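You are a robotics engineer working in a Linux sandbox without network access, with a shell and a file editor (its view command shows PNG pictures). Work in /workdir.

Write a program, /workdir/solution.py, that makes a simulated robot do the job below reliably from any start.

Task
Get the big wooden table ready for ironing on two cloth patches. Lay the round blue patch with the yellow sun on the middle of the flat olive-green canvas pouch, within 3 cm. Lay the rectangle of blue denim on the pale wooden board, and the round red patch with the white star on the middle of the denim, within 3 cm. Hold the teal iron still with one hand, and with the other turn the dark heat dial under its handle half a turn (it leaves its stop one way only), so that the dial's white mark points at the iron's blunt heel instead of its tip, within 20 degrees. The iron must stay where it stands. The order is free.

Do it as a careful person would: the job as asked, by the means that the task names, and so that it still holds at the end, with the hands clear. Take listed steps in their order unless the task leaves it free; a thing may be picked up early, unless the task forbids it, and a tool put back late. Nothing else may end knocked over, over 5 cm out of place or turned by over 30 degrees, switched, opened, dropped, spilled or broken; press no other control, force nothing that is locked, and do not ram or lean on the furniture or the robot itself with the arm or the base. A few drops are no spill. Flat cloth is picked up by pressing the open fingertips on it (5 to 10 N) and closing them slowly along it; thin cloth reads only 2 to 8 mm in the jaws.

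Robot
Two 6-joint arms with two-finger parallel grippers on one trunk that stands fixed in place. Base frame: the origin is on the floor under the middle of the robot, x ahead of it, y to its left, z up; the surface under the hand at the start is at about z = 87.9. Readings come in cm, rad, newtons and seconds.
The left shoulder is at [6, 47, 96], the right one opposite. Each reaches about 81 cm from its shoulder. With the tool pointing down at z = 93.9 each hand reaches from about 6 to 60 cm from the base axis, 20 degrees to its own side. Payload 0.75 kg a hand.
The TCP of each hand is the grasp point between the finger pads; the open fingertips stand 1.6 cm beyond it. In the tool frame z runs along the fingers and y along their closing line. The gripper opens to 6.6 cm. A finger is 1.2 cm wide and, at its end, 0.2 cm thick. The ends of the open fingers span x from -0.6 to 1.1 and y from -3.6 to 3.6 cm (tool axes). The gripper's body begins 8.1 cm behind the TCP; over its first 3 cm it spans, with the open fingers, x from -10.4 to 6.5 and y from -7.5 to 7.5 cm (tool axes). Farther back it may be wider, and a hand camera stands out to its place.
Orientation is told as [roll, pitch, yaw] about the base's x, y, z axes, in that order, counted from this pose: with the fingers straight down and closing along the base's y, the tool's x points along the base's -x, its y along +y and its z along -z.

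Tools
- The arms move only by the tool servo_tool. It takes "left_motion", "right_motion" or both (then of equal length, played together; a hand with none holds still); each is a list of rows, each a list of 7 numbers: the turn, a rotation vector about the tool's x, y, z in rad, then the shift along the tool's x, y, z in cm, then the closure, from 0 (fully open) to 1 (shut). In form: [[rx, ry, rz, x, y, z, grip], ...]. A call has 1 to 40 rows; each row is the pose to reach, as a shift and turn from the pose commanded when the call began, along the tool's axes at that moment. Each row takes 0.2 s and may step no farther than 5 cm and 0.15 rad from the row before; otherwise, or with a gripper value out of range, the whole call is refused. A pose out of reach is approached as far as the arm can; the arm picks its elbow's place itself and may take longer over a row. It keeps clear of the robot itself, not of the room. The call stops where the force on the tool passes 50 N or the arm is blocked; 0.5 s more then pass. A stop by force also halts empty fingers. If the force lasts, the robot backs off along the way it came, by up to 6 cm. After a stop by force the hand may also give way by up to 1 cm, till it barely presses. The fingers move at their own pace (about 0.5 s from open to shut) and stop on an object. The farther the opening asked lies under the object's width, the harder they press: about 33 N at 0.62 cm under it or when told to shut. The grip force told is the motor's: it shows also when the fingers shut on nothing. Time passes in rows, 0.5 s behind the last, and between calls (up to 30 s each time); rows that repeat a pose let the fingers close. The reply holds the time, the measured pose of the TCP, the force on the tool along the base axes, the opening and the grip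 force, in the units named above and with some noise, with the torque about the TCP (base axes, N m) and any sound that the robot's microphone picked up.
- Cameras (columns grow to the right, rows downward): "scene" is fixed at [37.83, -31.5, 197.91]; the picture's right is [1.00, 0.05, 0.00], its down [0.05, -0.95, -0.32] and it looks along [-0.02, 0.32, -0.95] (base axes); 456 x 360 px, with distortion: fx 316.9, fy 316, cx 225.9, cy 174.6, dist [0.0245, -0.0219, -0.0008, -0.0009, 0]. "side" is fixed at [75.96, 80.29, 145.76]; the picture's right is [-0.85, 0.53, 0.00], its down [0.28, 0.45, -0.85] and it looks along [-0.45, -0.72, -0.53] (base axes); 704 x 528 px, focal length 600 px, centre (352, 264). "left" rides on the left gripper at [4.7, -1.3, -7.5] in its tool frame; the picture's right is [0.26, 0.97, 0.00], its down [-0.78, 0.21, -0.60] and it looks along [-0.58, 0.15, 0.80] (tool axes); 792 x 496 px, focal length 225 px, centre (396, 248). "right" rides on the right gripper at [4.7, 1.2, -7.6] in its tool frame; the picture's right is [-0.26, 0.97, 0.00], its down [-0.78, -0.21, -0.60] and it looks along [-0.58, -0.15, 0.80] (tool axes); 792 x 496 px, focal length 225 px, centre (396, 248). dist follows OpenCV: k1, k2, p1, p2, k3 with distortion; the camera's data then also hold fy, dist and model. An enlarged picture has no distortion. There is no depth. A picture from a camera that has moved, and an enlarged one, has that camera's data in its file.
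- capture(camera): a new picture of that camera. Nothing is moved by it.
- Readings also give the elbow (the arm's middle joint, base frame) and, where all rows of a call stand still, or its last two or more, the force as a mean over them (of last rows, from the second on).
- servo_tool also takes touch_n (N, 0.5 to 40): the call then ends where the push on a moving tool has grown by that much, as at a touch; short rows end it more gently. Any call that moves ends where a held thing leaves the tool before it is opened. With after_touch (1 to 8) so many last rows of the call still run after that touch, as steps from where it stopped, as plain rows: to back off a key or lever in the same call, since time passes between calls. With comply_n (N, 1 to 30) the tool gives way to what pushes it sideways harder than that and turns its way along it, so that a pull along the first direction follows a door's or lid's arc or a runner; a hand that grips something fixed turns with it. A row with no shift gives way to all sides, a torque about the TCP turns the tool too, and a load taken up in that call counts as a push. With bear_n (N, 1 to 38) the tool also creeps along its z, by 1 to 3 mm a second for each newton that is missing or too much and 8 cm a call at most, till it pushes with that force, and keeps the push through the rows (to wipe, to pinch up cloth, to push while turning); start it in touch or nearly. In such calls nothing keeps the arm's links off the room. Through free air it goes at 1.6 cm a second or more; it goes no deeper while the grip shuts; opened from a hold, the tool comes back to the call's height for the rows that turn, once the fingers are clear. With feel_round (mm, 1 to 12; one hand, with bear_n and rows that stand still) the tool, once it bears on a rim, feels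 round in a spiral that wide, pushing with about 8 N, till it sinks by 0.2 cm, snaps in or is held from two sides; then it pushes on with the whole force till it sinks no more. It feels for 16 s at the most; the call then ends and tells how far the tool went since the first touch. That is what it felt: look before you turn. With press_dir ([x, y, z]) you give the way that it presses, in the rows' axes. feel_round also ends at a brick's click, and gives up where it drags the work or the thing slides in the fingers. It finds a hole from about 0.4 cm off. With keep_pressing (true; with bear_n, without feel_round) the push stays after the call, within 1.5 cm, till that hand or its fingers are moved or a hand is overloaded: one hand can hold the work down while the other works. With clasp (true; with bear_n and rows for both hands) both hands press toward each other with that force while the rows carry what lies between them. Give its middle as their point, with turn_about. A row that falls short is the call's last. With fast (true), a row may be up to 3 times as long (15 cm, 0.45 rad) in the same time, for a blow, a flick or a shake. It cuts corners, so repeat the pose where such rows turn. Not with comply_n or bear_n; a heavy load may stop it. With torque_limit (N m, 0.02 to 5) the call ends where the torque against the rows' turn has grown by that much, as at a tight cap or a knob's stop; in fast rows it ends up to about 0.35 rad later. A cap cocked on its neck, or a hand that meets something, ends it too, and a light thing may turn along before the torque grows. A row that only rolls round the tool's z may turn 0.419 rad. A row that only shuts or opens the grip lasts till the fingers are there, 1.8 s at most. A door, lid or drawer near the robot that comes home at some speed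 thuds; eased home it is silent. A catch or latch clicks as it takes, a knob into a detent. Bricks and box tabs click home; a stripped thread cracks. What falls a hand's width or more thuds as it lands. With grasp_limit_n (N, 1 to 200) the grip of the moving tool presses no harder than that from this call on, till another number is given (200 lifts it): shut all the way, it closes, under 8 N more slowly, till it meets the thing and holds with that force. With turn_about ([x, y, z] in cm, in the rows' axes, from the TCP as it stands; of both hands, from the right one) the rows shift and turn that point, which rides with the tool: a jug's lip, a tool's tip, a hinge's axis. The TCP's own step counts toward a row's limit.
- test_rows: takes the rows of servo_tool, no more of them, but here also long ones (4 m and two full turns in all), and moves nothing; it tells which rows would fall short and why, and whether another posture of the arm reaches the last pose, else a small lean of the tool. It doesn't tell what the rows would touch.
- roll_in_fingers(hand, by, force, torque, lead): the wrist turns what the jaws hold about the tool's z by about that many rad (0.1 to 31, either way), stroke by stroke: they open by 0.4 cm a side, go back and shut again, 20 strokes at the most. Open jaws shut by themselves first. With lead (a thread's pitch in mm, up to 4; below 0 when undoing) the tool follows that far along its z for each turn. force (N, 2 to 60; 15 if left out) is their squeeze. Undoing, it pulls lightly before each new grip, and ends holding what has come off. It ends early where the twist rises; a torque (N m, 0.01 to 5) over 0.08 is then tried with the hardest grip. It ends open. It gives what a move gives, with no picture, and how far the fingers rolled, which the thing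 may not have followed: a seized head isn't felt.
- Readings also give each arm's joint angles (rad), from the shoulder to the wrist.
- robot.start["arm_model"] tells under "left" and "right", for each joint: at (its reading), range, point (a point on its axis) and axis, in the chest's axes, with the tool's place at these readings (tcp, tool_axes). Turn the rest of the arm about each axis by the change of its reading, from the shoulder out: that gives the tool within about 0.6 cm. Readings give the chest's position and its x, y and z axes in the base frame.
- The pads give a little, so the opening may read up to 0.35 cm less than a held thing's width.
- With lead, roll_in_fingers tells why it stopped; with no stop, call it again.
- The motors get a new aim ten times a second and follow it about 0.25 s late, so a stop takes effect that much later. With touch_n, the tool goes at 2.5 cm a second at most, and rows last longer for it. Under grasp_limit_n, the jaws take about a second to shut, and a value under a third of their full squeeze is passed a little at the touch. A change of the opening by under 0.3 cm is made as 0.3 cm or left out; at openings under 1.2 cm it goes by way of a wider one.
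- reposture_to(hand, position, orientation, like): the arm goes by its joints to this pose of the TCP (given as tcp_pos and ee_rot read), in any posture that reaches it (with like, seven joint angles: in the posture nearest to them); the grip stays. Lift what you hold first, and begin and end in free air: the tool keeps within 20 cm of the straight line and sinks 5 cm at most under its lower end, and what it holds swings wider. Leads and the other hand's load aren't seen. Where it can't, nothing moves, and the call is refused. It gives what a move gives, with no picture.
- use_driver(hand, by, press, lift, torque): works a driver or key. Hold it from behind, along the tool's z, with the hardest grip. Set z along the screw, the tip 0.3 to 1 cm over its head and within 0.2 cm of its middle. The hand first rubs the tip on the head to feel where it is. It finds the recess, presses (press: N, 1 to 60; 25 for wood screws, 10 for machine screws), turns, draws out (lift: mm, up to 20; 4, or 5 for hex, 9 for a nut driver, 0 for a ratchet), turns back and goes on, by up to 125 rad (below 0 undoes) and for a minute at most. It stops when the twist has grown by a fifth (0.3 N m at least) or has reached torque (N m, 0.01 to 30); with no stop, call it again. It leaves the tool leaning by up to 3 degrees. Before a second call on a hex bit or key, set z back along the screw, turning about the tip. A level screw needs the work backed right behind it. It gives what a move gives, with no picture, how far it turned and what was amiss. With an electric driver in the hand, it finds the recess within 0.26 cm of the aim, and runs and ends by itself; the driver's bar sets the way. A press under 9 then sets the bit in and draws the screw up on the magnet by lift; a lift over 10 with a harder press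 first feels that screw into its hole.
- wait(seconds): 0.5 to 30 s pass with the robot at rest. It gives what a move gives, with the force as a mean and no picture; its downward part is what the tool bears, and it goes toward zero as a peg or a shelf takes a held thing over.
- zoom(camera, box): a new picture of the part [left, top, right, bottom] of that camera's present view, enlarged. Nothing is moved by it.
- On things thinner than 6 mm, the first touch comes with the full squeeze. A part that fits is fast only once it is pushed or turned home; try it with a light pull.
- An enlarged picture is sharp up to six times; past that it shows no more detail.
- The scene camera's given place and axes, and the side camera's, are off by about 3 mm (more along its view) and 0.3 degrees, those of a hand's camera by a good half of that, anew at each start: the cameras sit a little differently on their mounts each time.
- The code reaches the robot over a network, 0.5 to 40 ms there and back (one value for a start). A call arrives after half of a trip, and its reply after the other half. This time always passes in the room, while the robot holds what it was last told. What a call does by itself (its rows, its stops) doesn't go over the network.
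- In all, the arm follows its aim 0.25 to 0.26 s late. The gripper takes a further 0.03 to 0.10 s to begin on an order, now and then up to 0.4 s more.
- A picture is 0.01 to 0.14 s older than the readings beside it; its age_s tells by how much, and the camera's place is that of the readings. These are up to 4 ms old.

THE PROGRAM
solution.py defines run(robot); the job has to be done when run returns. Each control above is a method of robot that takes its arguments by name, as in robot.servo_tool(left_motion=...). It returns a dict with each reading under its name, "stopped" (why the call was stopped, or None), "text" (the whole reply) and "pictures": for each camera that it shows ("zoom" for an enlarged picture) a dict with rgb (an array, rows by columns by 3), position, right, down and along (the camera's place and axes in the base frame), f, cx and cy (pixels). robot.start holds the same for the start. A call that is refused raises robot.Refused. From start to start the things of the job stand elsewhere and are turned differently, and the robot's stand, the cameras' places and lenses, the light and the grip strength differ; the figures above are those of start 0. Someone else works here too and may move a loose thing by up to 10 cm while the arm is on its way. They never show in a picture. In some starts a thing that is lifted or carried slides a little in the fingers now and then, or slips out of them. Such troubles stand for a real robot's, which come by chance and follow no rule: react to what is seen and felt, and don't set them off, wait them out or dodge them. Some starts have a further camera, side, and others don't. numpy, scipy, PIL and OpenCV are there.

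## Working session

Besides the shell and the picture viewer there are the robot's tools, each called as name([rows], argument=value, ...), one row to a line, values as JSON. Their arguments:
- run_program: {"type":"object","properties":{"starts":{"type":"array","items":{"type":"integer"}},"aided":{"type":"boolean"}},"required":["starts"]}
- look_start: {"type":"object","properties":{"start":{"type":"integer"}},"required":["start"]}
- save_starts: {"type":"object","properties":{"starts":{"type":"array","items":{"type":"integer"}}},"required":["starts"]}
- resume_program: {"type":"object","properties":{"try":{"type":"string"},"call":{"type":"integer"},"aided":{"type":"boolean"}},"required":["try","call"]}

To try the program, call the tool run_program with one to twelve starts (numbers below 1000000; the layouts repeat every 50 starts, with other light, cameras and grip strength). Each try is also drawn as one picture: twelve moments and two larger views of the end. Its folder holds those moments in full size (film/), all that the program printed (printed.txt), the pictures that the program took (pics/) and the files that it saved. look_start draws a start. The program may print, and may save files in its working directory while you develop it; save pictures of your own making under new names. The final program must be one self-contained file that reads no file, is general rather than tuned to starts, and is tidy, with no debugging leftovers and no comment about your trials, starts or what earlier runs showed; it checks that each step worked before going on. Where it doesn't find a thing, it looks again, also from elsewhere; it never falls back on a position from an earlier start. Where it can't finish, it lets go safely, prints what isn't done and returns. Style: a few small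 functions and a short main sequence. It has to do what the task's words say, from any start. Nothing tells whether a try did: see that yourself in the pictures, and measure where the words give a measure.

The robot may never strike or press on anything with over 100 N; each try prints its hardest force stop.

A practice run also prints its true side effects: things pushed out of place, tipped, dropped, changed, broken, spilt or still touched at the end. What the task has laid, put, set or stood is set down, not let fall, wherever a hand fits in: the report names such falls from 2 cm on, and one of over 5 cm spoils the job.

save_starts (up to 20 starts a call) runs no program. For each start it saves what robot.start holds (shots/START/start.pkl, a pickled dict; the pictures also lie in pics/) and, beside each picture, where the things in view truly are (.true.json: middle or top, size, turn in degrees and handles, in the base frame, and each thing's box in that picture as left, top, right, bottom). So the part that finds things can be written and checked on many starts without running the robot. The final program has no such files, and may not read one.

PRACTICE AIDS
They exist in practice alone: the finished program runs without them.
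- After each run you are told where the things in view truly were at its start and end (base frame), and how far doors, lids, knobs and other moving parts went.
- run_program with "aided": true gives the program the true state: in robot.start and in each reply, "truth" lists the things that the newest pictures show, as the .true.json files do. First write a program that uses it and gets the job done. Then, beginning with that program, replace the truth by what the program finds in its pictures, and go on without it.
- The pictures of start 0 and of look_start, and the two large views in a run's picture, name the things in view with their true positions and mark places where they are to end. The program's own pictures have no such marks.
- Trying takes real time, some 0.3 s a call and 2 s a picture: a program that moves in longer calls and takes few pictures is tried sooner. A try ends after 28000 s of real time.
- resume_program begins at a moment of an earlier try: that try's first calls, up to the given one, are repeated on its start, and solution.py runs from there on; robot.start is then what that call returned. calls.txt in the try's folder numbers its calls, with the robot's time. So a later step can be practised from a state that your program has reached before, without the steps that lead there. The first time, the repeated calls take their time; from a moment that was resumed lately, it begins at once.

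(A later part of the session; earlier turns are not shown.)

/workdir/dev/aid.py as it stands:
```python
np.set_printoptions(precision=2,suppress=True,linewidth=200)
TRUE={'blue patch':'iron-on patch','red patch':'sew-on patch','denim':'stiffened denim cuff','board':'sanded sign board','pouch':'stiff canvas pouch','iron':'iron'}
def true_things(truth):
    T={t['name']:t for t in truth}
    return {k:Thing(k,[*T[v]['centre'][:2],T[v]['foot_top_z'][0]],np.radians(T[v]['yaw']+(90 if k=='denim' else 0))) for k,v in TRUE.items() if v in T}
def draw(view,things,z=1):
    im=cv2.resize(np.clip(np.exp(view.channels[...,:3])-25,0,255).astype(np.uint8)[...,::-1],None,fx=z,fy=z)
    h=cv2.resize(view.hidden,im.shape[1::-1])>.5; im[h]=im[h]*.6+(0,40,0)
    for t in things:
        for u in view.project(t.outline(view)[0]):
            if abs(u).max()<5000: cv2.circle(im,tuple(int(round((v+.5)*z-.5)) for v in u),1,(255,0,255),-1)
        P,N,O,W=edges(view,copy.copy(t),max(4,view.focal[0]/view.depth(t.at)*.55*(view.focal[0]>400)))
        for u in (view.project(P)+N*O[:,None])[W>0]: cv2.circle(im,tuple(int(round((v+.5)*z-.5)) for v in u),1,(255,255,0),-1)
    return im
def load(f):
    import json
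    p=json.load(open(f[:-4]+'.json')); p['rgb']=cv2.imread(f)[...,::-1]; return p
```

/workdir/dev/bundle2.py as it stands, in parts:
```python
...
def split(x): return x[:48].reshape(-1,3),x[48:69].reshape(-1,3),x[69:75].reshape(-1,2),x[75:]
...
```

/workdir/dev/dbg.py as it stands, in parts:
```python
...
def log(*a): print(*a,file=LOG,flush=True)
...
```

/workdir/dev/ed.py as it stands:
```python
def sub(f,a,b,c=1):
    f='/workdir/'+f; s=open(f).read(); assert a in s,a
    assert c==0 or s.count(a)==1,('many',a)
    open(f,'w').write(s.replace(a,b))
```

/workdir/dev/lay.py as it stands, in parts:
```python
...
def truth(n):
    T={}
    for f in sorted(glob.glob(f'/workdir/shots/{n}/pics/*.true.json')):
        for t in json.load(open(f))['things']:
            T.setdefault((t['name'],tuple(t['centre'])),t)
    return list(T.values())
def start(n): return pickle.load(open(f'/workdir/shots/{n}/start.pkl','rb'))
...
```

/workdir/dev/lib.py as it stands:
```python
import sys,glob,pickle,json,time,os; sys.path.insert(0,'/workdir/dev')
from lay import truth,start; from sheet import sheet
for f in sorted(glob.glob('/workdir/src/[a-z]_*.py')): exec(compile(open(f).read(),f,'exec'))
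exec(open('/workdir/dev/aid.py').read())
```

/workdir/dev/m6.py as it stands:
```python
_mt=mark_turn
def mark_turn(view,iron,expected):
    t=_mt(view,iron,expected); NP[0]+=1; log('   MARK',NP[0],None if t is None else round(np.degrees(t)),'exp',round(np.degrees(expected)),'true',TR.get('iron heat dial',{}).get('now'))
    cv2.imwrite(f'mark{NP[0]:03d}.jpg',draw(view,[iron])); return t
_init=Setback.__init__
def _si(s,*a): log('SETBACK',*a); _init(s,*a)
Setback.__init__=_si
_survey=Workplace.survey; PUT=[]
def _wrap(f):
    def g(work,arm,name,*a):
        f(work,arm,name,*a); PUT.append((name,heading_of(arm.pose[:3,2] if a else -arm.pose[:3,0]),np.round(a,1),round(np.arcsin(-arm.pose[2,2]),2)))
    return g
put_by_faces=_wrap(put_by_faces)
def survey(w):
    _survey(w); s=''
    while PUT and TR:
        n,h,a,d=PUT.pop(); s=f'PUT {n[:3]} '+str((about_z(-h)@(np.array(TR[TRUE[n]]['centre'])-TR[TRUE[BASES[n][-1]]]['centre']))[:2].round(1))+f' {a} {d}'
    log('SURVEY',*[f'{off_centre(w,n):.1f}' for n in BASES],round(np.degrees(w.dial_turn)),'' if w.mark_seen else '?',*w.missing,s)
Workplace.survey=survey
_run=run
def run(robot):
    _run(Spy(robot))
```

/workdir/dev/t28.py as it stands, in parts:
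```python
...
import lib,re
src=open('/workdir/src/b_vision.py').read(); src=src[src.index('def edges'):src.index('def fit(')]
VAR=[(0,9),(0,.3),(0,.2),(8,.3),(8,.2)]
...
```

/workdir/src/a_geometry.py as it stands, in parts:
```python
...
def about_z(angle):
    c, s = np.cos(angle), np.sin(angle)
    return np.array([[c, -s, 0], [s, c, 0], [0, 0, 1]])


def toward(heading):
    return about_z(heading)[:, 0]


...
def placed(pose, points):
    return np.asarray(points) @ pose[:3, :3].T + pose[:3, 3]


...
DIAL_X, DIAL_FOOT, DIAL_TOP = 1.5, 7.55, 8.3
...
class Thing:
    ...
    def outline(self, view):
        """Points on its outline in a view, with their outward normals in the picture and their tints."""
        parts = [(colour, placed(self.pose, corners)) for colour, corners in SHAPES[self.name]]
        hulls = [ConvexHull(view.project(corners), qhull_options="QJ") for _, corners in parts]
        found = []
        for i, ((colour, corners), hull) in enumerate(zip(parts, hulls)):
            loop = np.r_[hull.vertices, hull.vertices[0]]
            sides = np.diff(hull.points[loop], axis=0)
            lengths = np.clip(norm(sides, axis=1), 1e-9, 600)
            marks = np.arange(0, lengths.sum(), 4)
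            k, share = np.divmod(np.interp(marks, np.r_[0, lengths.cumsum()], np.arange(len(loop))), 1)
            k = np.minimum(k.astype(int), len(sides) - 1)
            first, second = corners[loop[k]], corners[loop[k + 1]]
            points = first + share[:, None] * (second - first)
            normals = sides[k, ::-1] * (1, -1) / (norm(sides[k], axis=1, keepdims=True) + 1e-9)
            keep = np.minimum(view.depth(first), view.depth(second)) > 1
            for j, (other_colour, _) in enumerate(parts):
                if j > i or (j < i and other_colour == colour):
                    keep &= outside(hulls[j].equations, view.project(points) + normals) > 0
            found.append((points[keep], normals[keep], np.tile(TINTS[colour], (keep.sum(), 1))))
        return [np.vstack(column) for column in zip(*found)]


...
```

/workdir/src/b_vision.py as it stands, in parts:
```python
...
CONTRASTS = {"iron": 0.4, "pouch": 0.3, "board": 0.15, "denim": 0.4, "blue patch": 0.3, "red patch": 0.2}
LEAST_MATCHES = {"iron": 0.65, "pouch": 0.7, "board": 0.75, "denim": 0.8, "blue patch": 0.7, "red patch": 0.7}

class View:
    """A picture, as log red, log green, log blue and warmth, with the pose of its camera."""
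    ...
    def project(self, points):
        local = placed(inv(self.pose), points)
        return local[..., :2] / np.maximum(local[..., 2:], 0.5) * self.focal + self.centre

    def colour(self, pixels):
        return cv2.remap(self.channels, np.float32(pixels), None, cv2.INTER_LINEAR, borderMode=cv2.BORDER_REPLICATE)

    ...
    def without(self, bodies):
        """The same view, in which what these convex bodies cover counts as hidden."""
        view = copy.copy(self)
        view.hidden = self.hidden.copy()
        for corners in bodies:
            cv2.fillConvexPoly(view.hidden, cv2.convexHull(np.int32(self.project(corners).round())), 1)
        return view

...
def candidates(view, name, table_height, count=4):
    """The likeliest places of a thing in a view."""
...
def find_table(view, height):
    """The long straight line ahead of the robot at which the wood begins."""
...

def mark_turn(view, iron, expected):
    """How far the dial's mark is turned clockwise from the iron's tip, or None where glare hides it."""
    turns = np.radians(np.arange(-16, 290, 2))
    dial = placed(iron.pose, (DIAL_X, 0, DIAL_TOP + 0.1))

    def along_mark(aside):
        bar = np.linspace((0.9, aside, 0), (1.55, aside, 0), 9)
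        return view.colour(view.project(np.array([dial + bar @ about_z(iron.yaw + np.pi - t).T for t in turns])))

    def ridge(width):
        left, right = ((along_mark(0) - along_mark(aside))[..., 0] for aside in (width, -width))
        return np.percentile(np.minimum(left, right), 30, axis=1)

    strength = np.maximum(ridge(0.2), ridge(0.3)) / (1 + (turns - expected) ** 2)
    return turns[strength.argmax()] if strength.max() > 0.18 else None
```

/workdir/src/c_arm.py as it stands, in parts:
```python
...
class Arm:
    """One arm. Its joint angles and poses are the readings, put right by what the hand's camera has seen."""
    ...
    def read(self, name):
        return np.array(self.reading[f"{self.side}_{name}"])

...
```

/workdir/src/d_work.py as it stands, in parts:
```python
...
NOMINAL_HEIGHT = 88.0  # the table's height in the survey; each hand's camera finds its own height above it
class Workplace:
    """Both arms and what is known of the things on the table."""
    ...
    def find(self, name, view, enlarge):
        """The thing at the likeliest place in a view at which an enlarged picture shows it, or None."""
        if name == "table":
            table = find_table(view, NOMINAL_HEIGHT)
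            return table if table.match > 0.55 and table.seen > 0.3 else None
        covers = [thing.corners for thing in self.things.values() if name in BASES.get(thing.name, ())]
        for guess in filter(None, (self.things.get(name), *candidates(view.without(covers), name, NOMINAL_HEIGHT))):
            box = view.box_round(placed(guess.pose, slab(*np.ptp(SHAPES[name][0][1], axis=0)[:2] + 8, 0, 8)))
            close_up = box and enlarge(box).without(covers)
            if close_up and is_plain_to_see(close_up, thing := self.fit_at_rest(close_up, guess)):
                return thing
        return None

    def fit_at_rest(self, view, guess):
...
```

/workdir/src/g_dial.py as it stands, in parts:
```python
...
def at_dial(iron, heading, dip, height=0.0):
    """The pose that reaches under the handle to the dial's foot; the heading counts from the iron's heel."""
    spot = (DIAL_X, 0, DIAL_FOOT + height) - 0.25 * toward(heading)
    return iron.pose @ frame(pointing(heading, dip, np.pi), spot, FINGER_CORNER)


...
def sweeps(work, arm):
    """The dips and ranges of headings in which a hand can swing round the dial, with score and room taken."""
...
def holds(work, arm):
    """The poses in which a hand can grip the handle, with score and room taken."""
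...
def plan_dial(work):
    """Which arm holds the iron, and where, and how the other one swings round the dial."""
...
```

```bash
cd /workdir && cat dev/ed.py && python3 - <<'EOF'
import sys; sys.path.insert(0,'dev')
from ed import sub
s=open('src/b_vision.py').read()
i=s.index('def mark_turn')
s=s[:i]+'''def mark_turn(view, iron, expected):
    """How far the dial's mark is turned clockwise from the iron's tip, or None. Unlike glare, it has sharp sides."""
    turns = np.radians(np.arange(-16, 290, 2))
    dial = placed(iron.pose, (DIAL_X, 0, DIAL_TOP + 0.1))

    def brightness(aside):
        bar = np.linspace((0.9, aside, 0), (1.55, aside, 0), 9)
        bars = np.array([dial + bar @ about_z(iron.yaw + np.pi - turn).T for turn in turns])
        return view.colour(view.project(bars))[..., 0].mean(1)

    bends = abs(np.diff([brightness(aside) for aside in np.linspace(-0.32, 0.32, 17)], 2, axis=0))
    sharpness = np.hanning(17)[1:-1] @ bends / (1 + (turns - expected) ** 2)
    return turns[sharpness.argmax()] if sharpness.max() > 0.42 else None


'''
open('src/b_vision.py','w').write(s)
sub('src/b_vision.py','LEAST_MATCHES = {"iron": 0.65,','LEAST_MATCHES = {"iron": 0.5,')
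sub('src/g_dial.py','- 0.25 * toward(heading)','+ 0.2 * toward(heading)')
sub('src/d_work.py','''        for guess in filter(None, (self.things.get(name), *candidates(view.without(covers), name, NOMINAL_HEIGHT))):
''','''        found = []
        for guess in filter(None, (self.things.get(name), *candidates(view.without(covers), name, NOMINAL_HEIGHT))):
''')
sub('src/d_work.py','''                return thing
        return None
''','''                found.append(thing)
                if thing.match > 0.78:
                    break
        return max(found, key=lambda thing: thing.match, default=None)
''')
sub('src/d_work.py','"""The thing at the likeliest place in a view at which an enlarged picture shows it, or None."""','"""The thing where enlarged pictures of its likeliest places in a view show it best, or None."""')
EOF
cat dev/t35.py; grep -h "fit .*| iron" runs/06[0158]_*/log.txt | awk '{print $5}' | sort | uniq -c | tr '\n' ' '
```

```text
def sub(f,a,b,c=1):
    f='/workdir/'+f; s=open(f).read(); assert a in s,a
    assert c==0 or s.count(a)==1,('many',a)
    open(f,'w').write(s.replace(a,b))
from te import *
def one(d):
    fs=sorted(glob.glob(d+'/pics/*zoom*.png'),key=lambda f:int(os.path.basename(f).split('_')[0]))[:6]
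    L=[re.match(r'  fit (\d+) \| (.*) m(\S+) s(\S+) at \[(.*?)\] (\S+)',l) for l in open(d+'/log.txt') if l.startswith('  fit')][:6]; out=[]
    for f,m in zip(fs,L):
        v=View(load(f)); at=np.array(m[5].split(),float); yaw=np.radians(float(m[6])); n=m[2]
        if float(m[3])<.7: continue
        G=[]
        if n=='iron': G=[('iron',at+k*toward(yaw),yaw+np.pi) for k in(0,3,7)]+[('iron',at+4*toward(yaw),yaw),('iron',at+3*toward(yaw+1.57),yaw),('pouch',at+4*toward(yaw),yaw),('board',at+2*toward(yaw),yaw)]
        if n=='board': G=[('pouch',at+3*toward(yaw)+toward(yaw+1.57),yaw),('iron',at,yaw)]
        if n=='pouch': G=[('board',at+3*toward(yaw)+toward(yaw+1.57),yaw),('pouch',at+2.5*toward(yaw)+2.5*toward(yaw+1.57),yaw+1.57),('pouch',at+5*toward(yaw),yaw)]
        for i,g in enumerate(G):
            t=fit_close_up(v,Thing(*g))
            if t.name!=n or norm(t.at-at)>.8 or abs(wrapped(t.yaw-yaw))>.1: out.append((f'{t.name} on {n} {i}',t.match))
    return out
O=sum(Pool(2).map(one,[d for p in('059','060','061') for d in glob.glob(f'/workdir/runs/{p}_start*')]),[])
for k in sorted({o[0] for o in O}): print(k,len([o for o in O if o[0]==k]),np.percentile([o[1] for o in O if o[0]==k],[50,90,100]))
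      1 m0.10       1 m0.11       3 m0.13       1 m0.17       5 m0.18       2 m0.19       5 m0.20       9 m0.21       5 m0.22       4 m0.23       5 m0.24       3 m0.25       4 m0.26      11 m0.27      16 m0.28      15 m0.29       8 m0.30      14 m0.31      14 m0.32       3 m0.33      10 m0.34      14 m0.35       9 m0.36      10 m0.37       8 m0.38       5 m0.39       4 m0.40       1 m0.43       1 m0.44       3 m0.45       1 m0.46       3 m0.47       1 m0.48       1 m0.51       1 m0.53       1 m0.56       1 m0.61      18 m0.62      15 m0.63       3 m0.64       1 m0.65       1 m0.66       8 m0.73       8 m0.74       8 m0.75       5 m0.76       3 m0.77       1 m0.78       3 m0.79       3 m0.80       3 m0.81       3 m0.82       5 m0.83       4 m0.84       5 m0.85       6 m0.86      14 m0.87       7 m0.88       8 m0.89       5 m0.90       1 m0.91      29 m0.92      18 m0.93      13 m0.94      23 m0.95      39 m0.96      42 m0.97      29 m0.98      13 m0.99       3 m1.00 
```

```bash
cd /workdir && cat > dev/ms.py <<'EOF'
import glob,re,sys,numpy as np
G={};B={}
for p in sys.argv[1:]:
  for d in sorted(glob.glob(f'/workdir/runs/{p}_*')):
    for l in open(d+'/log.txt'):
        m=re.match(r'  fit (\d+) \| (.*) m(\S+) s(\S+) at \[(.*?)\] (\S+) true \[(.*?)\] yaw (\S+)',l)
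        if not m or float(m[4])<.4: continue
        e=np.linalg.norm(np.array(m[5].split(),float)[:2]-np.array(m[7].split(','),float)[:2])
        ok=e<2 and (m[2]!='iron' or abs((float(m[6])-float(m[8])+180)%360-180)<10)
        (G if ok else B).setdefault(m[2],[]).append((float(m[3]),d[14:].replace('start','')+':'+m[1]))
def uniq(L):
    s={}
    for a,b in L: s.setdefault(b.split(':')[0],(a,b))
    return ' '.join(f'{a}({b})' for a,b in list(s.values())[:6])
for k in G: print(k,len(G[k]),'\n  good',uniq(sorted(G[k])),'\n  bad',uniq(sorted(B.get(k,[]))[::-1]))
EOF
python3 dev/ms.py 059 060 061 062 063 064 065 066 067 068
```

```text
iron 443 
  good 0.61(068_210:223) 0.73(060_61:127) 0.73(061_101:1) 0.73(061_113:1) 0.75(061_106:1) 0.75(061_61:1) 
  bad 0.45(068_210:180) 0.35(065_204:1)
pouch 414 
  good 0.75(067_217:19) 0.79(061_114:68) 0.8(065_114:42) 0.83(065_214:59) 0.92(060_110:73) 0.93(067_212:18) 
  bad 
board 414 
  good 0.88(059_55:43) 0.89(061_108:3) 0.89(067_217:122) 0.9(060_105:75) 0.91(067_207:43) 0.91(067_221:43) 
  bad 
denim 407 
  good 0.24(067_217:411) 0.8(067_203:61) 0.82(067_207:69) 0.82(067_210:77) 0.83(067_221:100) 0.84(067_212:109) 
  bad 0.69(067_217:415) 0.05(059_62:79) 0.0(068_221:72) 0.0(065_207:96) 0.0(060_77:76) 0.0(060_74:69)
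blue patch 414 
  good 0.9(067_203:5) 0.92(061_109:105) 0.93(061_103:109) 0.94(060_59:41) 0.94(061_118:76) 0.95(060_69:86) 
  bad 0.2(061_114:54) 0.11(065_200:54) 0.11(061_101:54) 0.09(068_229:62) 0.0(068_269:78) 0.0(068_217:54)
red patch 413 
  good 0.91(059_1:46) 0.93(061_109:6) 0.95(059_123:6) 0.95(061_123:6) 0.95(068_222:46) 0.96(065_207:6) 
  bad 0.75(065_207:99)
```

```bash
cd /workdir && python3 - <<'EOF'
import sys; sys.path.insert(0,'dev')
from ed import sub
sub('src/b_vision.py','{"iron": 0.5, "pouch": 0.7, "board": 0.75, "denim": 0.8,','{"iron": 0.55, "pouch": 0.62, "board": 0.7, "denim": 0.72,')
sub('src/d_work.py','if thing.match > 0.78:','if thing.match > 0.85:')
EOF
cp dev/m6.py dev/m19.py; echo "STEPS[:]=['dial']" >> dev/m19.py; dev/mk m19; rm -rf runs/0[0-4]*/pics
```

```text
1364 solution.py
```

run_program(starts=[210,224,257,229,260,274,263,252,268,311,319,324], aided=true)

```text
start 210: the program ran to its end; ended at 305 s after 179 calls; force stops 0; side effects: none; picture: runs/070_start210/film.png
truly, at the start (base frame, cm): iron-on patch middle [40.7, 34.1, 88.9], turned -121.0 degrees; stiff canvas pouch middle [57.4, 33.7, 89.7], turned -105.0 degrees; stiffened denim cuff middle [34.4, -28.1, 88.9], turned 176.0 degrees; sanded sign board middle [50.4, -27.2, 89.7], turned -96.0 degrees; sew-on patch middle [37.8, -15.0, 88.9], turned 7.0 degrees; iron middle [41.1, 4.1, 96.3], turned 82.0 degrees; iron heat dial middle [41.4, 5.6, 96.6], turned to 0.0 degrees (shut 0.0, open 270.0); yarn core middle [61.9, -50.7, 91.2], turned -96.0 degrees; yarn core middle [62.6, -44.7, 91.2], turned -96.0 degrees; thread cone middle [63.1, -57.8, 94.5], turned -147.0 degrees; yarn core middle [63.3, -38.7, 91.2], turned -96.0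 degrees
truly, at the end (base frame, cm): iron-on patch middle [40.7, 34.1, 88.9], turned -121.0 degrees; stiff canvas pouch middle [57.4, 33.7, 89.7], turned -105.0 degrees; stiffened denim cuff middle [34.4, -28.1, 88.9], turned 176.0 degrees; sanded sign board middle [50.4, -27.2, 89.7], turned -96.0 degrees; sew-on patch middle [37.8, -15.0, 88.9], turned 7.0 degrees; iron middle [41.7, 3.9, 96.3], turned 70.0 degrees; iron heat dial middle [42.2, 5.3, 96.6], turned to 180.0 degrees (shut 0.0, open 270.0)
truly, parts that move: iron heat dial turns from 0 (shut) to 270 (open) degrees: 0 at the start, 0 to 180 on the way, 180 at the end
The table is ready for ironing.

start 224: the program ran to its end; ended at 292 s after 161 calls; force stops 0; side effects: none; picture: runs/070_start224/film.png
truly, at the start (base frame, cm): iron-on patch middle [37.6, 26.3, 87.7], turned 64.0 degrees; stiff canvas pouch middle [57.3, 35.6, 88.5], turned -74.0 degrees; stiffened denim cuff middle [40.3, -38.6, 87.7], turned -121.0 degrees; sanded sign board middle [61.4, -25.7, 88.5], turned -88.0 degrees; sew-on patch middle [44.5, -15.4, 87.7], turned -171.0 degrees; iron middle [58.7, 4.8, 95.1], turned 90.0 degrees; iron heat dial middle [58.7, 6.3, 95.4], turned to 0.0 degrees (shut 0.0, open 270.0)
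truly, at the end (base frame, cm): iron-on patch middle [37.6, 26.3, 87.7], turned 64.0 degrees; stiff canvas pouch middle [57.3, 35.6, 88.5], turned -74.0 degrees; stiffened denim cuff middle [40.3, -38.6, 87.7], turned -121.0 degrees; sanded sign board middle [61.4, -25.7, 88.5], turned -88.0 degrees; sew-on patch middle [44.5, -15.4, 87.7], turned -171.0 degrees; iron middle [60.3, 4.4, 95.1], turned 73.0 degrees; iron heat dial middle [60.7, 5.8, 95.4], turned to 180.0 degrees (shut 0.0, open 270.0)
truly, parts that move: iron heat dial turns from 0 (shut) to 270 (open) degrees: 0 at the start, 0 to 180.1 on the way, 180 at the end; yarn winder crank turns from 0 (shut) to 360 (open) degrees: 0 at the start, 0 to 0 on the way, 0 at the end
The table is ready for ironing.

start 257: the program ran to its end; ended at 256 s after 163 calls; force stops 0; side effects: none; picture: runs/070_start257/film.png
truly, at the start (base frame, cm): iron-on patch middle [38.2, 34.4, 88.4], turned 110.0 degrees; stiff canvas pouch middle [55.4, 36.1, 89.3], turned -94.0 degrees; stiffened denim cuff middle [34.4, -29.4, 88.4], turned -85.0 degrees; sanded sign board middle [51.0, -21.8, 89.3], turned -94.0 degrees; sew-on patch middle [38.0, -10.3, 88.4], turned -78.0 degrees; iron middle [44.7, 13.5, 95.9], turned -15.0 degrees; iron heat dial middle [46.1, 13.1, 96.2], turned to 0.0 degrees (shut 0.0, open 270.0); thread cone middle [64.8, -51.9, 94.0], turned -145.0 degrees; yarn core middle [63.4, -44.7, 90.8], turned -94.0 degrees; yarn core middle [63.8, -38.8, 90.8], turned -94.0 degrees
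truly, at the end (base frame, cm): iron-on patch middle [38.2, 34.4, 88.4], turned 110.0 degrees; stiff canvas pouch middle [55.4, 36.1, 89.3], turned -94.0 degrees; stiffened denim cuff middle [34.4, -29.4, 88.4], turned -85.0 degrees; sanded sign board middle [51.0, -21.8, 89.3], turned -94.0 degrees; sew-on patch middle [38.0, -10.3, 88.4], turned -78.0 degrees; iron middle [44.7, 13.5, 95.9], turned -15.0 degrees; iron heat dial middle [46.2, 13.1, 96.2], turned to 179.7 degrees (shut 0.0, open 270.0)
truly, parts that move: iron heat dial turns from 0 (shut) to 270 (open) degrees: 0 at the start, 0 to 182 on the way, 179.7 at the end; yarn winder crank turns from 0 (shut) to 360 (open) degrees: 0 at the start, 0 to 0 on the way, 0 at the end; yarn winder spindle turns from 0 (shut) to 360 (open) degrees: 0 at the start, 0 to 0 on the way, 0 at the end
The table is ready for ironing.

start 229: the program ran to its end; ended at 244 s after 147 calls; force stops 0; side effects: none; picture: runs/070_start229/film.png
truly, at the start (base frame, cm): iron-on patch middle [35.0, 39.2, 87.9], turned -59.0 degrees; stiff canvas pouch middle [53.6, 35.5, 88.8], turned -96.0 degrees; stiffened denim cuff middle [37.2, -27.1, 87.9], turned 149.0 degrees; sanded sign board middle [58.3, -23.5, 88.8], turned -87.0 degrees; sew-on patch middle [49.2, -5.3, 87.9], turned 31.0 degrees; iron middle [46.3, 13.0, 95.4], turned 19.0 degrees; iron heat dial middle [47.7, 13.5, 95.7], turned to 0.0 degrees (shut 0.0, open 270.0)
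truly, at the end (base frame, cm): iron-on patch middle [35.0, 39.2, 87.9], turned -59.0 degrees; stiff canvas pouch middle [53.6, 35.5, 88.8], turned -96.0 degrees; stiffened denim cuff middle [37.2, -27.1, 87.9], turned 149.0 degrees; sanded sign board middle [58.3, -23.5, 88.8], turned -87.0 degrees; sew-on patch middle [49.2, -5.3, 87.9], turned 31.0 degrees; iron middle [46.1, 13.1, 95.4], turned 19.0 degrees; iron heat dial middle [47.5, 13.6, 95.7], turned to 179.8 degrees (shut 0.0, open 270.0)
truly, parts that move: iron heat dial turns from 0 (shut) to 270 (open) degrees: 0 at the start, 0 to 183.1 on the way, 179.8 at the end; yarn winder crank turns from 0 (shut) to 360 (open) degrees: 0 at the start, 0 to 0 on the way, 0 at the end; yarn winder spindle turns from 0 (shut) to 360 (open) degrees: 0 at the start, 0 to 0 on the way, 0 at the end; bobbin winder start button slides from 0 (shut) to 4 (open) mm: -0 at the start, -0 to -0 on the way, -0 at the end; bobbin winder power switch turns from 0 (shut) to 90 (open) degrees: 0 at the start, 0 to 0 on the way, 0 at the end
The table is ready for ironing.

start 260: the program ran to its end; ended at 205 s after 121 calls; force stops 0; side effects: none; picture: runs/070_start260/film.png
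truly, at the start (base frame, cm): iron-on patch middle [40.7, 34.1, 88.9], turned -121.0 degrees; stiff canvas pouch middle [57.4, 33.7, 89.7], turned -105.0 degrees; stiffened denim cuff middle [34.4, -28.1, 88.9], turned 176.0 degrees; sanded sign board middle [50.4, -27.2, 89.7], turned -96.0 degrees; sew-on patch middle [37.8, -15.0, 88.9], turned 7.0 degrees; iron middle [41.1, 4.1, 96.3], turned 82.0 degrees; iron heat dial middle [41.4, 5.6, 96.6], turned to 0.0 degrees (shut 0.0, open 270.0); yarn core middle [61.9, -50.7, 91.2], turned -96.0 degrees; yarn core middle [62.6, -44.7, 91.2], turned -96.0 degrees; thread cone middle [63.1, -57.8, 94.5], turned -147.0 degrees; yarn core middle [63.3, -38.7, 91.2], turned -96.0 degrees
truly, at the end (base frame, cm): iron-on patch middle [40.7, 34.1, 88.9], turned -121.0 degrees; stiff canvas pouch middle [57.4, 33.7, 89.7], turned -105.0 degrees; stiffened denim cuff middle [34.4, -28.1, 88.9], turned 176.0 degrees; sanded sign board middle [50.4, -27.2, 89.7], turned -96.0 degrees; sew-on patch middle [37.8, -15.0, 88.9], turned 7.0 degrees; iron middle [41.3, 3.9, 96.3], turned 81.0 degrees; iron heat dial middle [41.5, 5.4, 96.6], turned to 179.8 degrees (shut 0.0, open 270.0)
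truly, parts that move: iron heat dial turns from 0 (shut) to 270 (open) degrees: 0 at the start, 0 to 187.3 on the way, 179.8 at the end
The table is ready for ironing.

start 274: the program ran to its end; ended at 259 s after 148 calls; force stops 0; side effects: none; picture: runs/070_start274/film.png
truly, at the start (base frame, cm): iron-on patch middle [37.6, 26.3, 87.7], turned 64.0 degrees; stiff canvas pouch middle [57.3, 35.6, 88.5], turned -74.0 degrees; stiffened denim cuff middle [40.3, -38.6, 87.7], turned -121.0 degrees; sanded sign board middle [61.4, -25.7, 88.5], turned -88.0 degrees; sew-on patch middle [44.5, -15.4, 87.7], turned -171.0 degrees; iron middle [58.7, 4.8, 95.1], turned 90.0 degrees; iron heat dial middle [58.7, 6.3, 95.4], turned to 0.0 degrees (shut 0.0, open 270.0)
truly, at the end (base frame, cm): iron-on patch middle [37.6, 26.3, 87.7], turned 64.0 degrees; stiff canvas pouch middle [57.3, 35.6, 88.5], turned -74.0 degrees; stiffened denim cuff middle [40.3, -38.6, 87.7], turned -121.0 degrees; sanded sign board middle [61.4, -25.7, 88.5], turned -88.0 degrees; sew-on patch middle [44.5, -15.4, 87.7], turned -171.0 degrees; iron middle [58.9, 4.5, 95.1], turned 90.0 degrees; iron heat dial middle [58.9, 6.0, 95.4], turned to 180.1 degrees (shut 0.0, open 270.0)
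truly, parts that move: iron heat dial turns from 0 (shut) to 270 (open) degrees: 0 at the start, 0 to 183.5 on the way, 180.1 at the end; yarn winder crank turns from 0 (shut) to 360 (open) degrees: 0 at the start, 0 to 0 on the way, 0 at the end
The table is ready for ironing.

start 263: the program ran to its end; ended at 246 s after 145 calls; force stops 0; side effects: none; picture: runs/070_start263/film.png
truly, at the start (base frame, cm): iron-on patch middle [37.5, 35.1, 87.6], turned 41.0 degrees; stiff canvas pouch middle [54.9, 42.7, 88.5], turned -74.0 degrees; stiffened denim cuff middle [36.8, -44.8, 87.6], turned 80.0 degrees; sanded sign board middle [49.1, -26.7, 88.5], turned 65.0 degrees; sew-on patch middle [33.1, -22.6, 87.6], turned -37.0 degrees; iron middle [54.9, 5.2, 95.1], turned -103.0 degrees; iron heat dial middle [54.6, 3.8, 95.4], turned to 0.0 degrees (shut 0.0, open 270.0)
truly, at the end (base frame, cm): iron-on patch middle [37.5, 35.1, 87.6], turned 41.0 degrees; stiff canvas pouch middle [54.9, 42.7, 88.5], turned -74.0 degrees; stiffened denim cuff middle [36.8, -44.8, 87.6], turned 80.0 degrees; sanded sign board middle [49.1, -26.7, 88.5], turned 65.0 degrees; sew-on patch middle [33.1, -22.6, 87.6], turned -37.0 degrees; iron middle [54.7, 5.1, 95.1], turned -101.0 degrees; iron heat dial middle [54.4, 3.6, 95.4], turned to 180.1 degrees (shut 0.0, open 270.0)
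truly, parts that move: iron heat dial turns from 0 (shut) to 270 (open) degrees: 0 at the start, 0 to 181.2 on the way, 180.1 at the end; yarn winder crank turns from 0 (shut) to 360 (open) degrees: 0 at the start, 0 to 0 on the way, 0 at the end; yarn winder spindle turns from 0 (shut) to 360 (open) degrees: 0 at the start, 0 to 0 on the way, 0 at the end; arbor press ram slides from 0 (shut) to 61 (open) mm: -0 at the start, -0 to -0 on the way, -0 at the end
The table is ready for ironing.

start 252: the program ran to its end; ended at 243 s after 137 calls; force stops 0; side effects: none; picture: runs/070_start252/film.png
truly, at the start (base frame, cm): iron-on patch middle [41.6, 31.9, 88.1], turned -103.0 degrees; stiff canvas pouch middle [55.0, 37.0, 89.0], turned 83.0 degrees; stiffened denim cuff middle [41.0, -28.5, 88.1], turned -21.0 degrees; sanded sign board middle [54.2, -22.7, 89.0], turned -90.0 degrees; sew-on patch middle [36.0, -6.6, 88.1], turned -68.0 degrees; iron middle [43.4, 16.9, 95.5], turned 177.0 degrees; iron heat dial middle [41.9, 16.9, 95.9], turned to 0.0 degrees (shut 0.0, open 270.0)
truly, at the end (base frame, cm): iron-on patch middle [41.6, 31.9, 88.1], turned -103.0 degrees; stiff canvas pouch middle [55.0, 37.0, 89.0], turned 83.0 degrees; stiffened denim cuff middle [41.0, -28.5, 88.1], turned -21.0 degrees; sanded sign board middle [54.2, -22.7, 89.0], turned -90.0 degrees; sew-on patch middle [36.0, -6.6, 88.1], turned -68.0 degrees; iron middle [43.4, 16.9, 95.5], turned 176.0 degrees; iron heat dial middle [41.9, 17.0, 95.9], turned to 180.3 degrees (shut 0.0, open 270.0)
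truly, parts that move: iron heat dial turns from 0 (shut) to 270 (open) degrees: 0 at the start, 0 to 180.6 on the way, 180.3 at the end; yarn winder crank turns from 0 (shut) to 360 (open) degrees: 0 at the start, 0 to 0 on the way, 0 at the end; yarn winder spindle turns from 0 (shut) to 360 (open) degrees: 0 at the start, 0 to 0 on the way, 0 at the end
The table is ready for ironing.

start 268: the program ran to its end; ended at 249 s after 134 calls; force stops 0; side effects: none; picture: runs/070_start268/film.png
truly, at the start (base frame, cm): iron-on patch middle [33.4, 42.4, 87.8], turned -160.0 degrees; stiff canvas pouch middle [46.4, 56.8, 88.6], turned -6.0 degrees; stiffened denim cuff middle [33.8, -28.4, 87.8], turned 103.0 degrees; sanded sign board middle [49.7, -13.7, 88.6], turned -91.0 degrees; sew-on patch middle [34.5, -7.6, 87.8], turned -79.0 degrees; iron middle [40.5, 18.6, 95.2], turned -162.0 degrees; iron heat dial middle [39.1, 18.1, 95.5], turned to 0.0 degrees (shut 0.0, open 270.0); thread cone middle [65.1, -43.0, 93.4], turned -142.0 degrees; yarn core middle [63.2, -36.0, 90.1], turned -91.0 degrees
truly, at the end (base frame, cm): iron-on patch middle [33.4, 42.4, 87.8], turned -160.0 degrees; stiff canvas pouch middle [46.4, 56.8, 88.6], turned -6.0 degrees; stiffened denim cuff middle [33.8, -28.4, 87.8], turned 103.0 degrees; sanded sign board middle [49.7, -13.7, 88.6], turned -91.0 degrees; sew-on patch middle [34.5, -7.6, 87.8], turned -79.0 degrees; iron middle [40.6, 18.6, 95.2], turned -162.0 degrees; iron heat dial middle [39.1, 18.1, 95.5], turned to 180.0 degrees (shut 0.0, open 270.0)
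truly, parts that move: iron heat dial turns from 0 (shut) to 270 (open) degrees: 0 at the start, 0 to 180 on the way, 180 at the end; yarn winder crank turns from 0 (shut) to 360 (open) degrees: 0 at the start, 0 to 0 on the way, 0 at the end
The table is ready for ironing.

start 311: the program ran to its end; ended at 234 s after 138 calls; force stops 0; side effects: none; picture: runs/070_start311/film.png
truly, at the start (base frame, cm): iron-on patch middle [39.3, 49.8, 89.1], turned -78.0 degrees; stiff canvas pouch middle [52.7, 39.7, 90.0], turned -176.0 degrees; stiffened denim cuff middle [37.0, -20.9, 89.1], turned -132.0 degrees; sanded sign board middle [52.9, -15.3, 90.0], turned -91.0 degrees; sew-on patch middle [36.1, -6.6, 89.1], turned 52.0 degrees; iron middle [45.8, 6.7, 96.5], turned -9.0 degrees; iron heat dial middle [47.3, 6.5, 96.9], turned to 0.0 degrees (shut 0.0, open 270.0); thread cone middle [68.3, -44.6, 94.7], turned -142.0 degrees
truly, at the end (base frame, cm): iron-on patch middle [39.3, 49.8, 89.1], turned -78.0 degrees; stiff canvas pouch middle [52.7, 39.7, 90.0], turned -176.0 degrees; stiffened denim cuff middle [37.0, -20.9, 89.1], turned -132.0 degrees; sanded sign board middle [52.9, -15.3, 90.0], turned -91.0 degrees; sew-on patch middle [36.1, -6.6, 89.1], turned 52.0 degrees; iron middle [45.8, 6.5, 96.5], turned -11.0 degrees; iron heat dial middle [47.2, 6.2, 96.9], turned to 179.9 degrees (shut 0.0, open 270.0)
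truly, parts that move: iron heat dial turns from 0 (shut) to 270 (open) degrees: 0 at the start, 0 to 179.9 on the way, 179.9 at the end; yarn winder crank turns from 0 (shut) to 360 (open) degrees: 0 at the start, 0 to 0 on the way, 0 at the end; yarn winder spindle turns from 0 (shut) to 360 (open) degrees: 0 at the start, 0 to 0 on the way, 0 at the end
The table is ready for ironing.

start 319: the program ran to its end; ended at 85 s after 76 calls; force stops 0; side effects: none; picture: runs/070_start319/film.png
truly, at the start (base frame, cm): iron-on patch middle [38.9, 47.8, 87.7], turned -143.0 degrees; stiff canvas pouch middle [47.4, 35.2, 88.6], turned -174.0 degrees; stiffened denim cuff middle [36.7, -26.7, 87.7], turned -16.0 degrees; sanded sign board middle [51.1, -21.7, 88.6], turned -91.0 degrees; sew-on patch middle [34.1, -12.3, 87.7], turned 93.0 degrees; iron middle [43.8, 6.5, 95.1], turned -40.0 degrees; iron heat dial middle [44.9, 5.6, 95.5], turned to 0.0 degrees (shut 0.0, open 270.0); yarn core middle [64.9, -43.9, 90.1], turned -91.0 degrees; thread cone middle [66.8, -50.9, 93.3], turned -141.0 degrees; thread cone middle [66.4, 14.1, 93.3], turned 113.0 degrees; yarn core middle [65.0, -37.9, 90.1], turned -91.0 degrees
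truly, at the end (base frame, cm): iron-on patch middle [38.9, 47.8, 87.7], turned -143.0 degrees; stiff canvas pouch middle [47.4, 35.2, 88.6], turned -174.0 degrees; stiffened denim cuff middle [36.7, -26.7, 87.7], turned -16.0 degrees; sanded sign board middle [51.1, -21.7, 88.6], turned -91.0 degrees; sew-on patch middle [34.1, -12.3, 87.7], turned 93.0 degrees; iron middle [43.8, 6.5, 95.1], turned -40.0 degrees; iron heat dial middle [44.9, 5.6, 95.5], turned to 0.0 degrees (shut 0.0, open 270.0)
truly, parts that move: iron heat dial turns from 0 (shut) to 270 (open) degrees: 0 at the start, 0 to 0 on the way, 0 at the end
Setback: there is no room or reach to hold the iron and turn its dial.
Setback: there is no room or reach to hold the iron and turn its dial.
Setback: there is no room or reach to hold the iron and turn its dial.
Setback: there is no room or reach to hold the iron and turn its dial.
Setback: there is no room or reach to hold the iron and turn its dial.
Setback: there is no room or reach to hold the iron and turn its dial.
Setback: there is no room or reach to hold the iron and turn its dial.
Not done: dial.

start 324: the program ran to its end; ended at 289 s after 168 calls; force stops 0; side effects: none; picture: runs/070_start324/film.png
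truly, at the start (base frame, cm): iron-on patch middle [37.6, 26.3, 87.7], turned 64.0 degrees; stiff canvas pouch middle [57.3, 35.6, 88.5], turned -74.0 degrees; stiffened denim cuff middle [40.3, -38.6, 87.7], turned -121.0 degrees; sanded sign board middle [61.4, -25.7, 88.5], turned -88.0 degrees; sew-on patch middle [44.5, -15.4, 87.7], turned -171.0 degrees; iron middle [58.7, 4.8, 95.1], turned 90.0 degrees; iron heat dial middle [58.7, 6.3, 95.4], turned to 0.0 degrees (shut 0.0, open 270.0)
truly, at the end (base frame, cm): iron-on patch middle [37.6, 26.3, 87.7], turned 64.0 degrees; stiff canvas pouch middle [57.3, 35.6, 88.5], turned -74.0 degrees; stiffened denim cuff middle [40.3, -38.6, 87.7], turned -121.0 degrees; sanded sign board middle [61.4, -25.7, 88.5], turned -88.0 degrees; sew-on patch middle [44.5, -15.4, 87.7], turned -171.0 degrees; iron middle [58.9, 5.0, 95.1], turned 84.0 degrees; iron heat dial middle [59.0, 6.4, 95.4], turned to 179.9 degrees (shut 0.0, open 270.0)
truly, parts that move: iron heat dial turns from 0 (shut) to 270 (open) degrees: 0 at the start, 0 to 179.9 on the way, 179.9 at the end; yarn winder crank turns from 0 (shut) to 360 (open) degrees: 0 at the start, 0 to 0 on the way, 0 at the end
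The table is ready for ironing.
```

```bash
cd /workdir/dev && grep -l plan_dial *.py; cat lay.py; cat > t42.py <<'EOF'
from lib import *
def world(n,iron=None):
    st=start(0)
    class R: start=st
    w=Workplace.__new__(Workplace); w.arms=[Arm(R,'left'),Arm(R,'right')]; w.missing=[]
    w.things={'table':find_table(View(start(n)['pictures']['scene']),88.),**true_things(truth(n).values())}
    dz=88-w.things['iron'].at[2]
    for k,t in w.things.items():
        if k!='table': t.at[2]+=dz
    return w
if __name__=='__main__':
  for n in range(30):
    w=world(n); i=w['iron']; s=f'{n} {i.at[:2]} {np.degrees(i.yaw):.0f} '
    for a in w.arms: s+=f'{a.side[0]}: {len(list(sweeps(w,a)))} sweeps {len(list(holds(w,a)))} holds '
    try:
        h,hold,t,(dip,lo,hi)=plan_dial(w); s+=f'-> turner {t.side[0]} {dip} {np.degrees([lo,hi])} hold {placed(inv(i.pose),hold[:3,3]).round(1)} z {hold[2,2]:.1f}'
    except Setback as e: s+='NONE'
    print(s)
EOF
OMP_NUM_THREADS=1 python3 t42.py
```

```text
m18.py
sol045.py
t9.py
import pickle,json,glob,os,numpy as np,cv2
def truth(n):
    T={}
    for f in sorted(glob.glob(f'/workdir/shots/{n}/pics/*.true.json')):
        for t in json.load(open(f))['things']:
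            T.setdefault((t['name'],tuple(t['centre'])),t)
    return list(T.values())
def start(n): return pickle.load(open(f'/workdir/shots/{n}/start.pkl','rb'))
if __name__=='__main__':
  ims=[]
  for n in range(20):
    s=start(n);T=truth(n)
    print(n,list(s['pictures']),s['pictures']['scene']['position'],s['pictures']['scene']['rgb'].shape,s['pictures']['scene']['f'],s['pictures']['left']['rgb'].shape,s['pictures']['left']['f'],s['left_tcp_pos'],s['right_tcp_pos'],s['chest position'])
    for t in T:
        if t['name'] in('yarn core','thread cone'): continue
        print('    ',t['name'],t['centre'],t.get('size'),t.get('yaw'),t.get('foot_top_z'),t.get('now'),t.get('axis'),t.get('shut_open'))
    ims.append(cv2.resize(s['pictures']['scene']['rgb'],(456,360)))
  for k in range(2):
    g=np.vstack([np.hstack(ims[k*12+r*4:k*12+r*4+4]) for r in range(3 if k==0 else 2)])
    cv2.imwrite(f'dev/g{k}.png',g[...,::-1])Traceback (most recent call last):
  File "/workdir/dev/t42.py", line 13, in <module>
    w=world(n); i=w['iron']; s=f'{n} {i.at[:2]} {np.degrees(i.yaw):.0f} '
  File "/workdir/dev/t42.py", line 6, in world
    w.things={'table':find_table(View(start(n)['pictures']['scene']),88.),**true_things(truth(n).values())}
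                                                                                        ^^^^^^^^^^^^^^^
AttributeError: 'list' object has no attribute 'values'
```

```bash
cd /workdir/dev && sed -i 's/truth(n).values()/truth(n)/' t42.py && OMP_NUM_THREADS=1 timeout 550 python3 t42.py
```

```text
0 [44.6 13.6] 172 l: 76 sweeps 738 holds r: 46 sweeps 206 holds -> turner l 0.34 [ 75.  107.5] hold [11.9  0.2 10.7] z -0.4
1 [48.3  6. ] -15 l: 13 sweeps 367 holds r: 76 sweeps 224 holds -> turner r 0.34 [ 82.5 112.5] hold [ 2.6  0.2 13.3] z -0.8
2 [43.4 16.9] 177 l: 52 sweeps 814 holds r: 52 sweeps 150 holds -> turner l 0.4 [ 80.  107.5] hold [11.9  0.3 10.7] z -0.4
3 [53.6  2.8] -145 l: 11 sweeps 336 holds r: 0 sweeps 313 holds -> turner l 0.34 [75. 90.] hold [12.  -0.1 10.7] z -0.4
4 [35.1  9.3] 172 l: 39 sweeps 808 holds r: 39 sweeps 351 holds -> turner l 0.4 [ 80.  107.5] hold [11.9  0.2 10.7] z -0.4
5 [43.5 15.3] 13 l: 24 sweeps 602 holds r: 0 sweeps 137 holds -> turner l 0.4 [-107.5  -80. ] hold [-6.4 -0.2  9.8] z -0.2
6 [44.9 14.2] -110 l: 76 sweeps 558 holds r: 0 sweeps 240 holds -> turner l 0.34 [ 80.  107.5] hold [11.9  0.2 10.8] z -0.5
7 [44.7 13.5] -15 l: 24 sweeps 558 holds r: 24 sweeps 140 holds -> turner l 0.4 [-105.  -80.] hold [-6.4 -0.3  9.8] z -0.2
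8 [42.3  9.1] 8 l: 76 sweeps 522 holds r: 13 sweeps 233 holds -> turner l 0.34 [-110.   -77.5] hold [-6.4 -0.2  9.8] z -0.2
9 [46.8  6.9] 75 l: 76 sweeps 480 holds r: 0 sweeps 214 holds -> turner l 0.34 [-107.5  -75. ] hold [-6.4 -0.2 10. ] z -0.5
10 [41.1  4.1] 82 l: 76 sweeps 555 holds r: 1 sweeps 312 holds -> turner l 0.34 [-110.   -77.5] hold [-6.4 -0.2 10. ] z -0.5
11 [45.8  6.7] -9 l: 68 sweeps 419 holds r: 24 sweeps 236 holds -> turner l 0.34 [-105.  -75.] hold [-6.4 -0.2  9.9] z -0.4
12 [48.3 10.4] 113 l: 76 sweeps 581 holds r: 21 sweeps 144 holds -> turner r 0.34 [-97.5 -75. ] hold [12.  -0.1 10.7] z -0.4
13 [54.9  5.2] -103 l: 76 sweeps 285 holds r: 0 sweeps 249 holds -> turner l 0.34 [ 80. 105.] hold [12.   0.1 10.8] z -0.5
14 [38.  11.5] -62 l: 34 sweeps 612 holds r: 76 sweeps 303 holds -> turner r 0.34 [ 75. 105.] hold [ 2.6  0.2 13.3] z -0.8
15 [53.8  1.8] 159 l: 3 sweeps 347 holds r: 54 sweeps 266 holds -> turner r 0.34 [-102.5  -75. ] hold [12.  -0.1 10.7] z -0.4
16 [44.3 -1.1] -165 l: 68 sweeps 403 holds r: 27 sweeps 475 holds -> turner r 0.4 [-107.5  -80. ] hold [11.9 -0.3 10.7] z -0.4
17 [49.7  5.5] -107 l: 76 sweeps 358 holds r: 0 sweeps 290 holds -> turner l 0.34 [ 75. 105.] hold [11.9  0.2 10.8] z -0.5
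18 [40.5 18.6] -162 l: 76 sweeps 878 holds r: 0 sweeps 198 holds -> turner l 0.34 [ 75.  107.5] hold [11.9  0.3 10.6] z -0.1
19 [43.8  6.5] -40 l: 0 sweeps 440 holds r: 1 sweeps 296 holds -> turner r 0.34 [75. 90.] hold [-6.4  0.2  9.9] z -0.4
20 [41.5 13.1] 14 l: 24 sweeps 599 holds r: 0 sweeps 176 holds -> turner l 0.4 [-107.5  -80. ] hold [-6.4 -0.2 10. ] z -0.5
21 [44.4 12.7] -157 l: 60 sweeps 633 holds r: 3 sweeps 258 holds -> turner l 0.34 [ 77.5 102.5] hold [12.   0.  10.7] z -0.4
22 [43.1 19.7] 1 l: 24 sweeps 672 holds r: 0 sweeps 62 holds -> turner l 0.4 [-107.5  -80. ] hold [-6.4 -0.3  9.9] z -0.4
23 [41.1  9.4] 79 l: 76 sweeps 661 holds r: 0 sweeps 233 holds -> turner l 0.34 [-110.   -77.5] hold [-6.4 -0.1 10. ] z -0.5
24 [58.7  4.8] 90 l: 76 sweeps 283 holds r: 0 sweeps 110 holds -> turner l 0.34 [-110.  -85.] hold [-6.4  0.1 10. ] z -0.5
25 [44.4  5.1] 20 l: 76 sweeps 419 holds r: 0 sweeps 259 holds -> turner l 0.34 [-112.5  -80. ] hold [ 2.6 -0.2 13.3] z -0.8
26 [39.3  8.9] 147 l: 76 sweeps 764 holds r: 11 sweeps 300 holds -> turner l 0.34 [ 85.  112.5] hold [-6.3  0.2 10. ] z -0.5
27 [43.3  4.1] 33 l: 41 sweeps 454 holds r: 0 sweeps 293 holds -> turner l 0.34 [-112.5  -92.5] hold [-6.4 -0.2  9.9] z -0.4
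28 [44.4 12.8] 0 l: 25 sweeps 546 holds r: 18 sweeps 150 holds -> turner l 0.4 [-107.5  -80. ] hold [-6.4 -0.2  9.9] z -0.4
29 [46.3 13. ] 19 l: 27 sweeps 490 holds r: 0 sweeps 140 holds -> turner l 0.4 [-107.5  -80. ] hold [-6.4 -0.1 10. ] z -0.6
```

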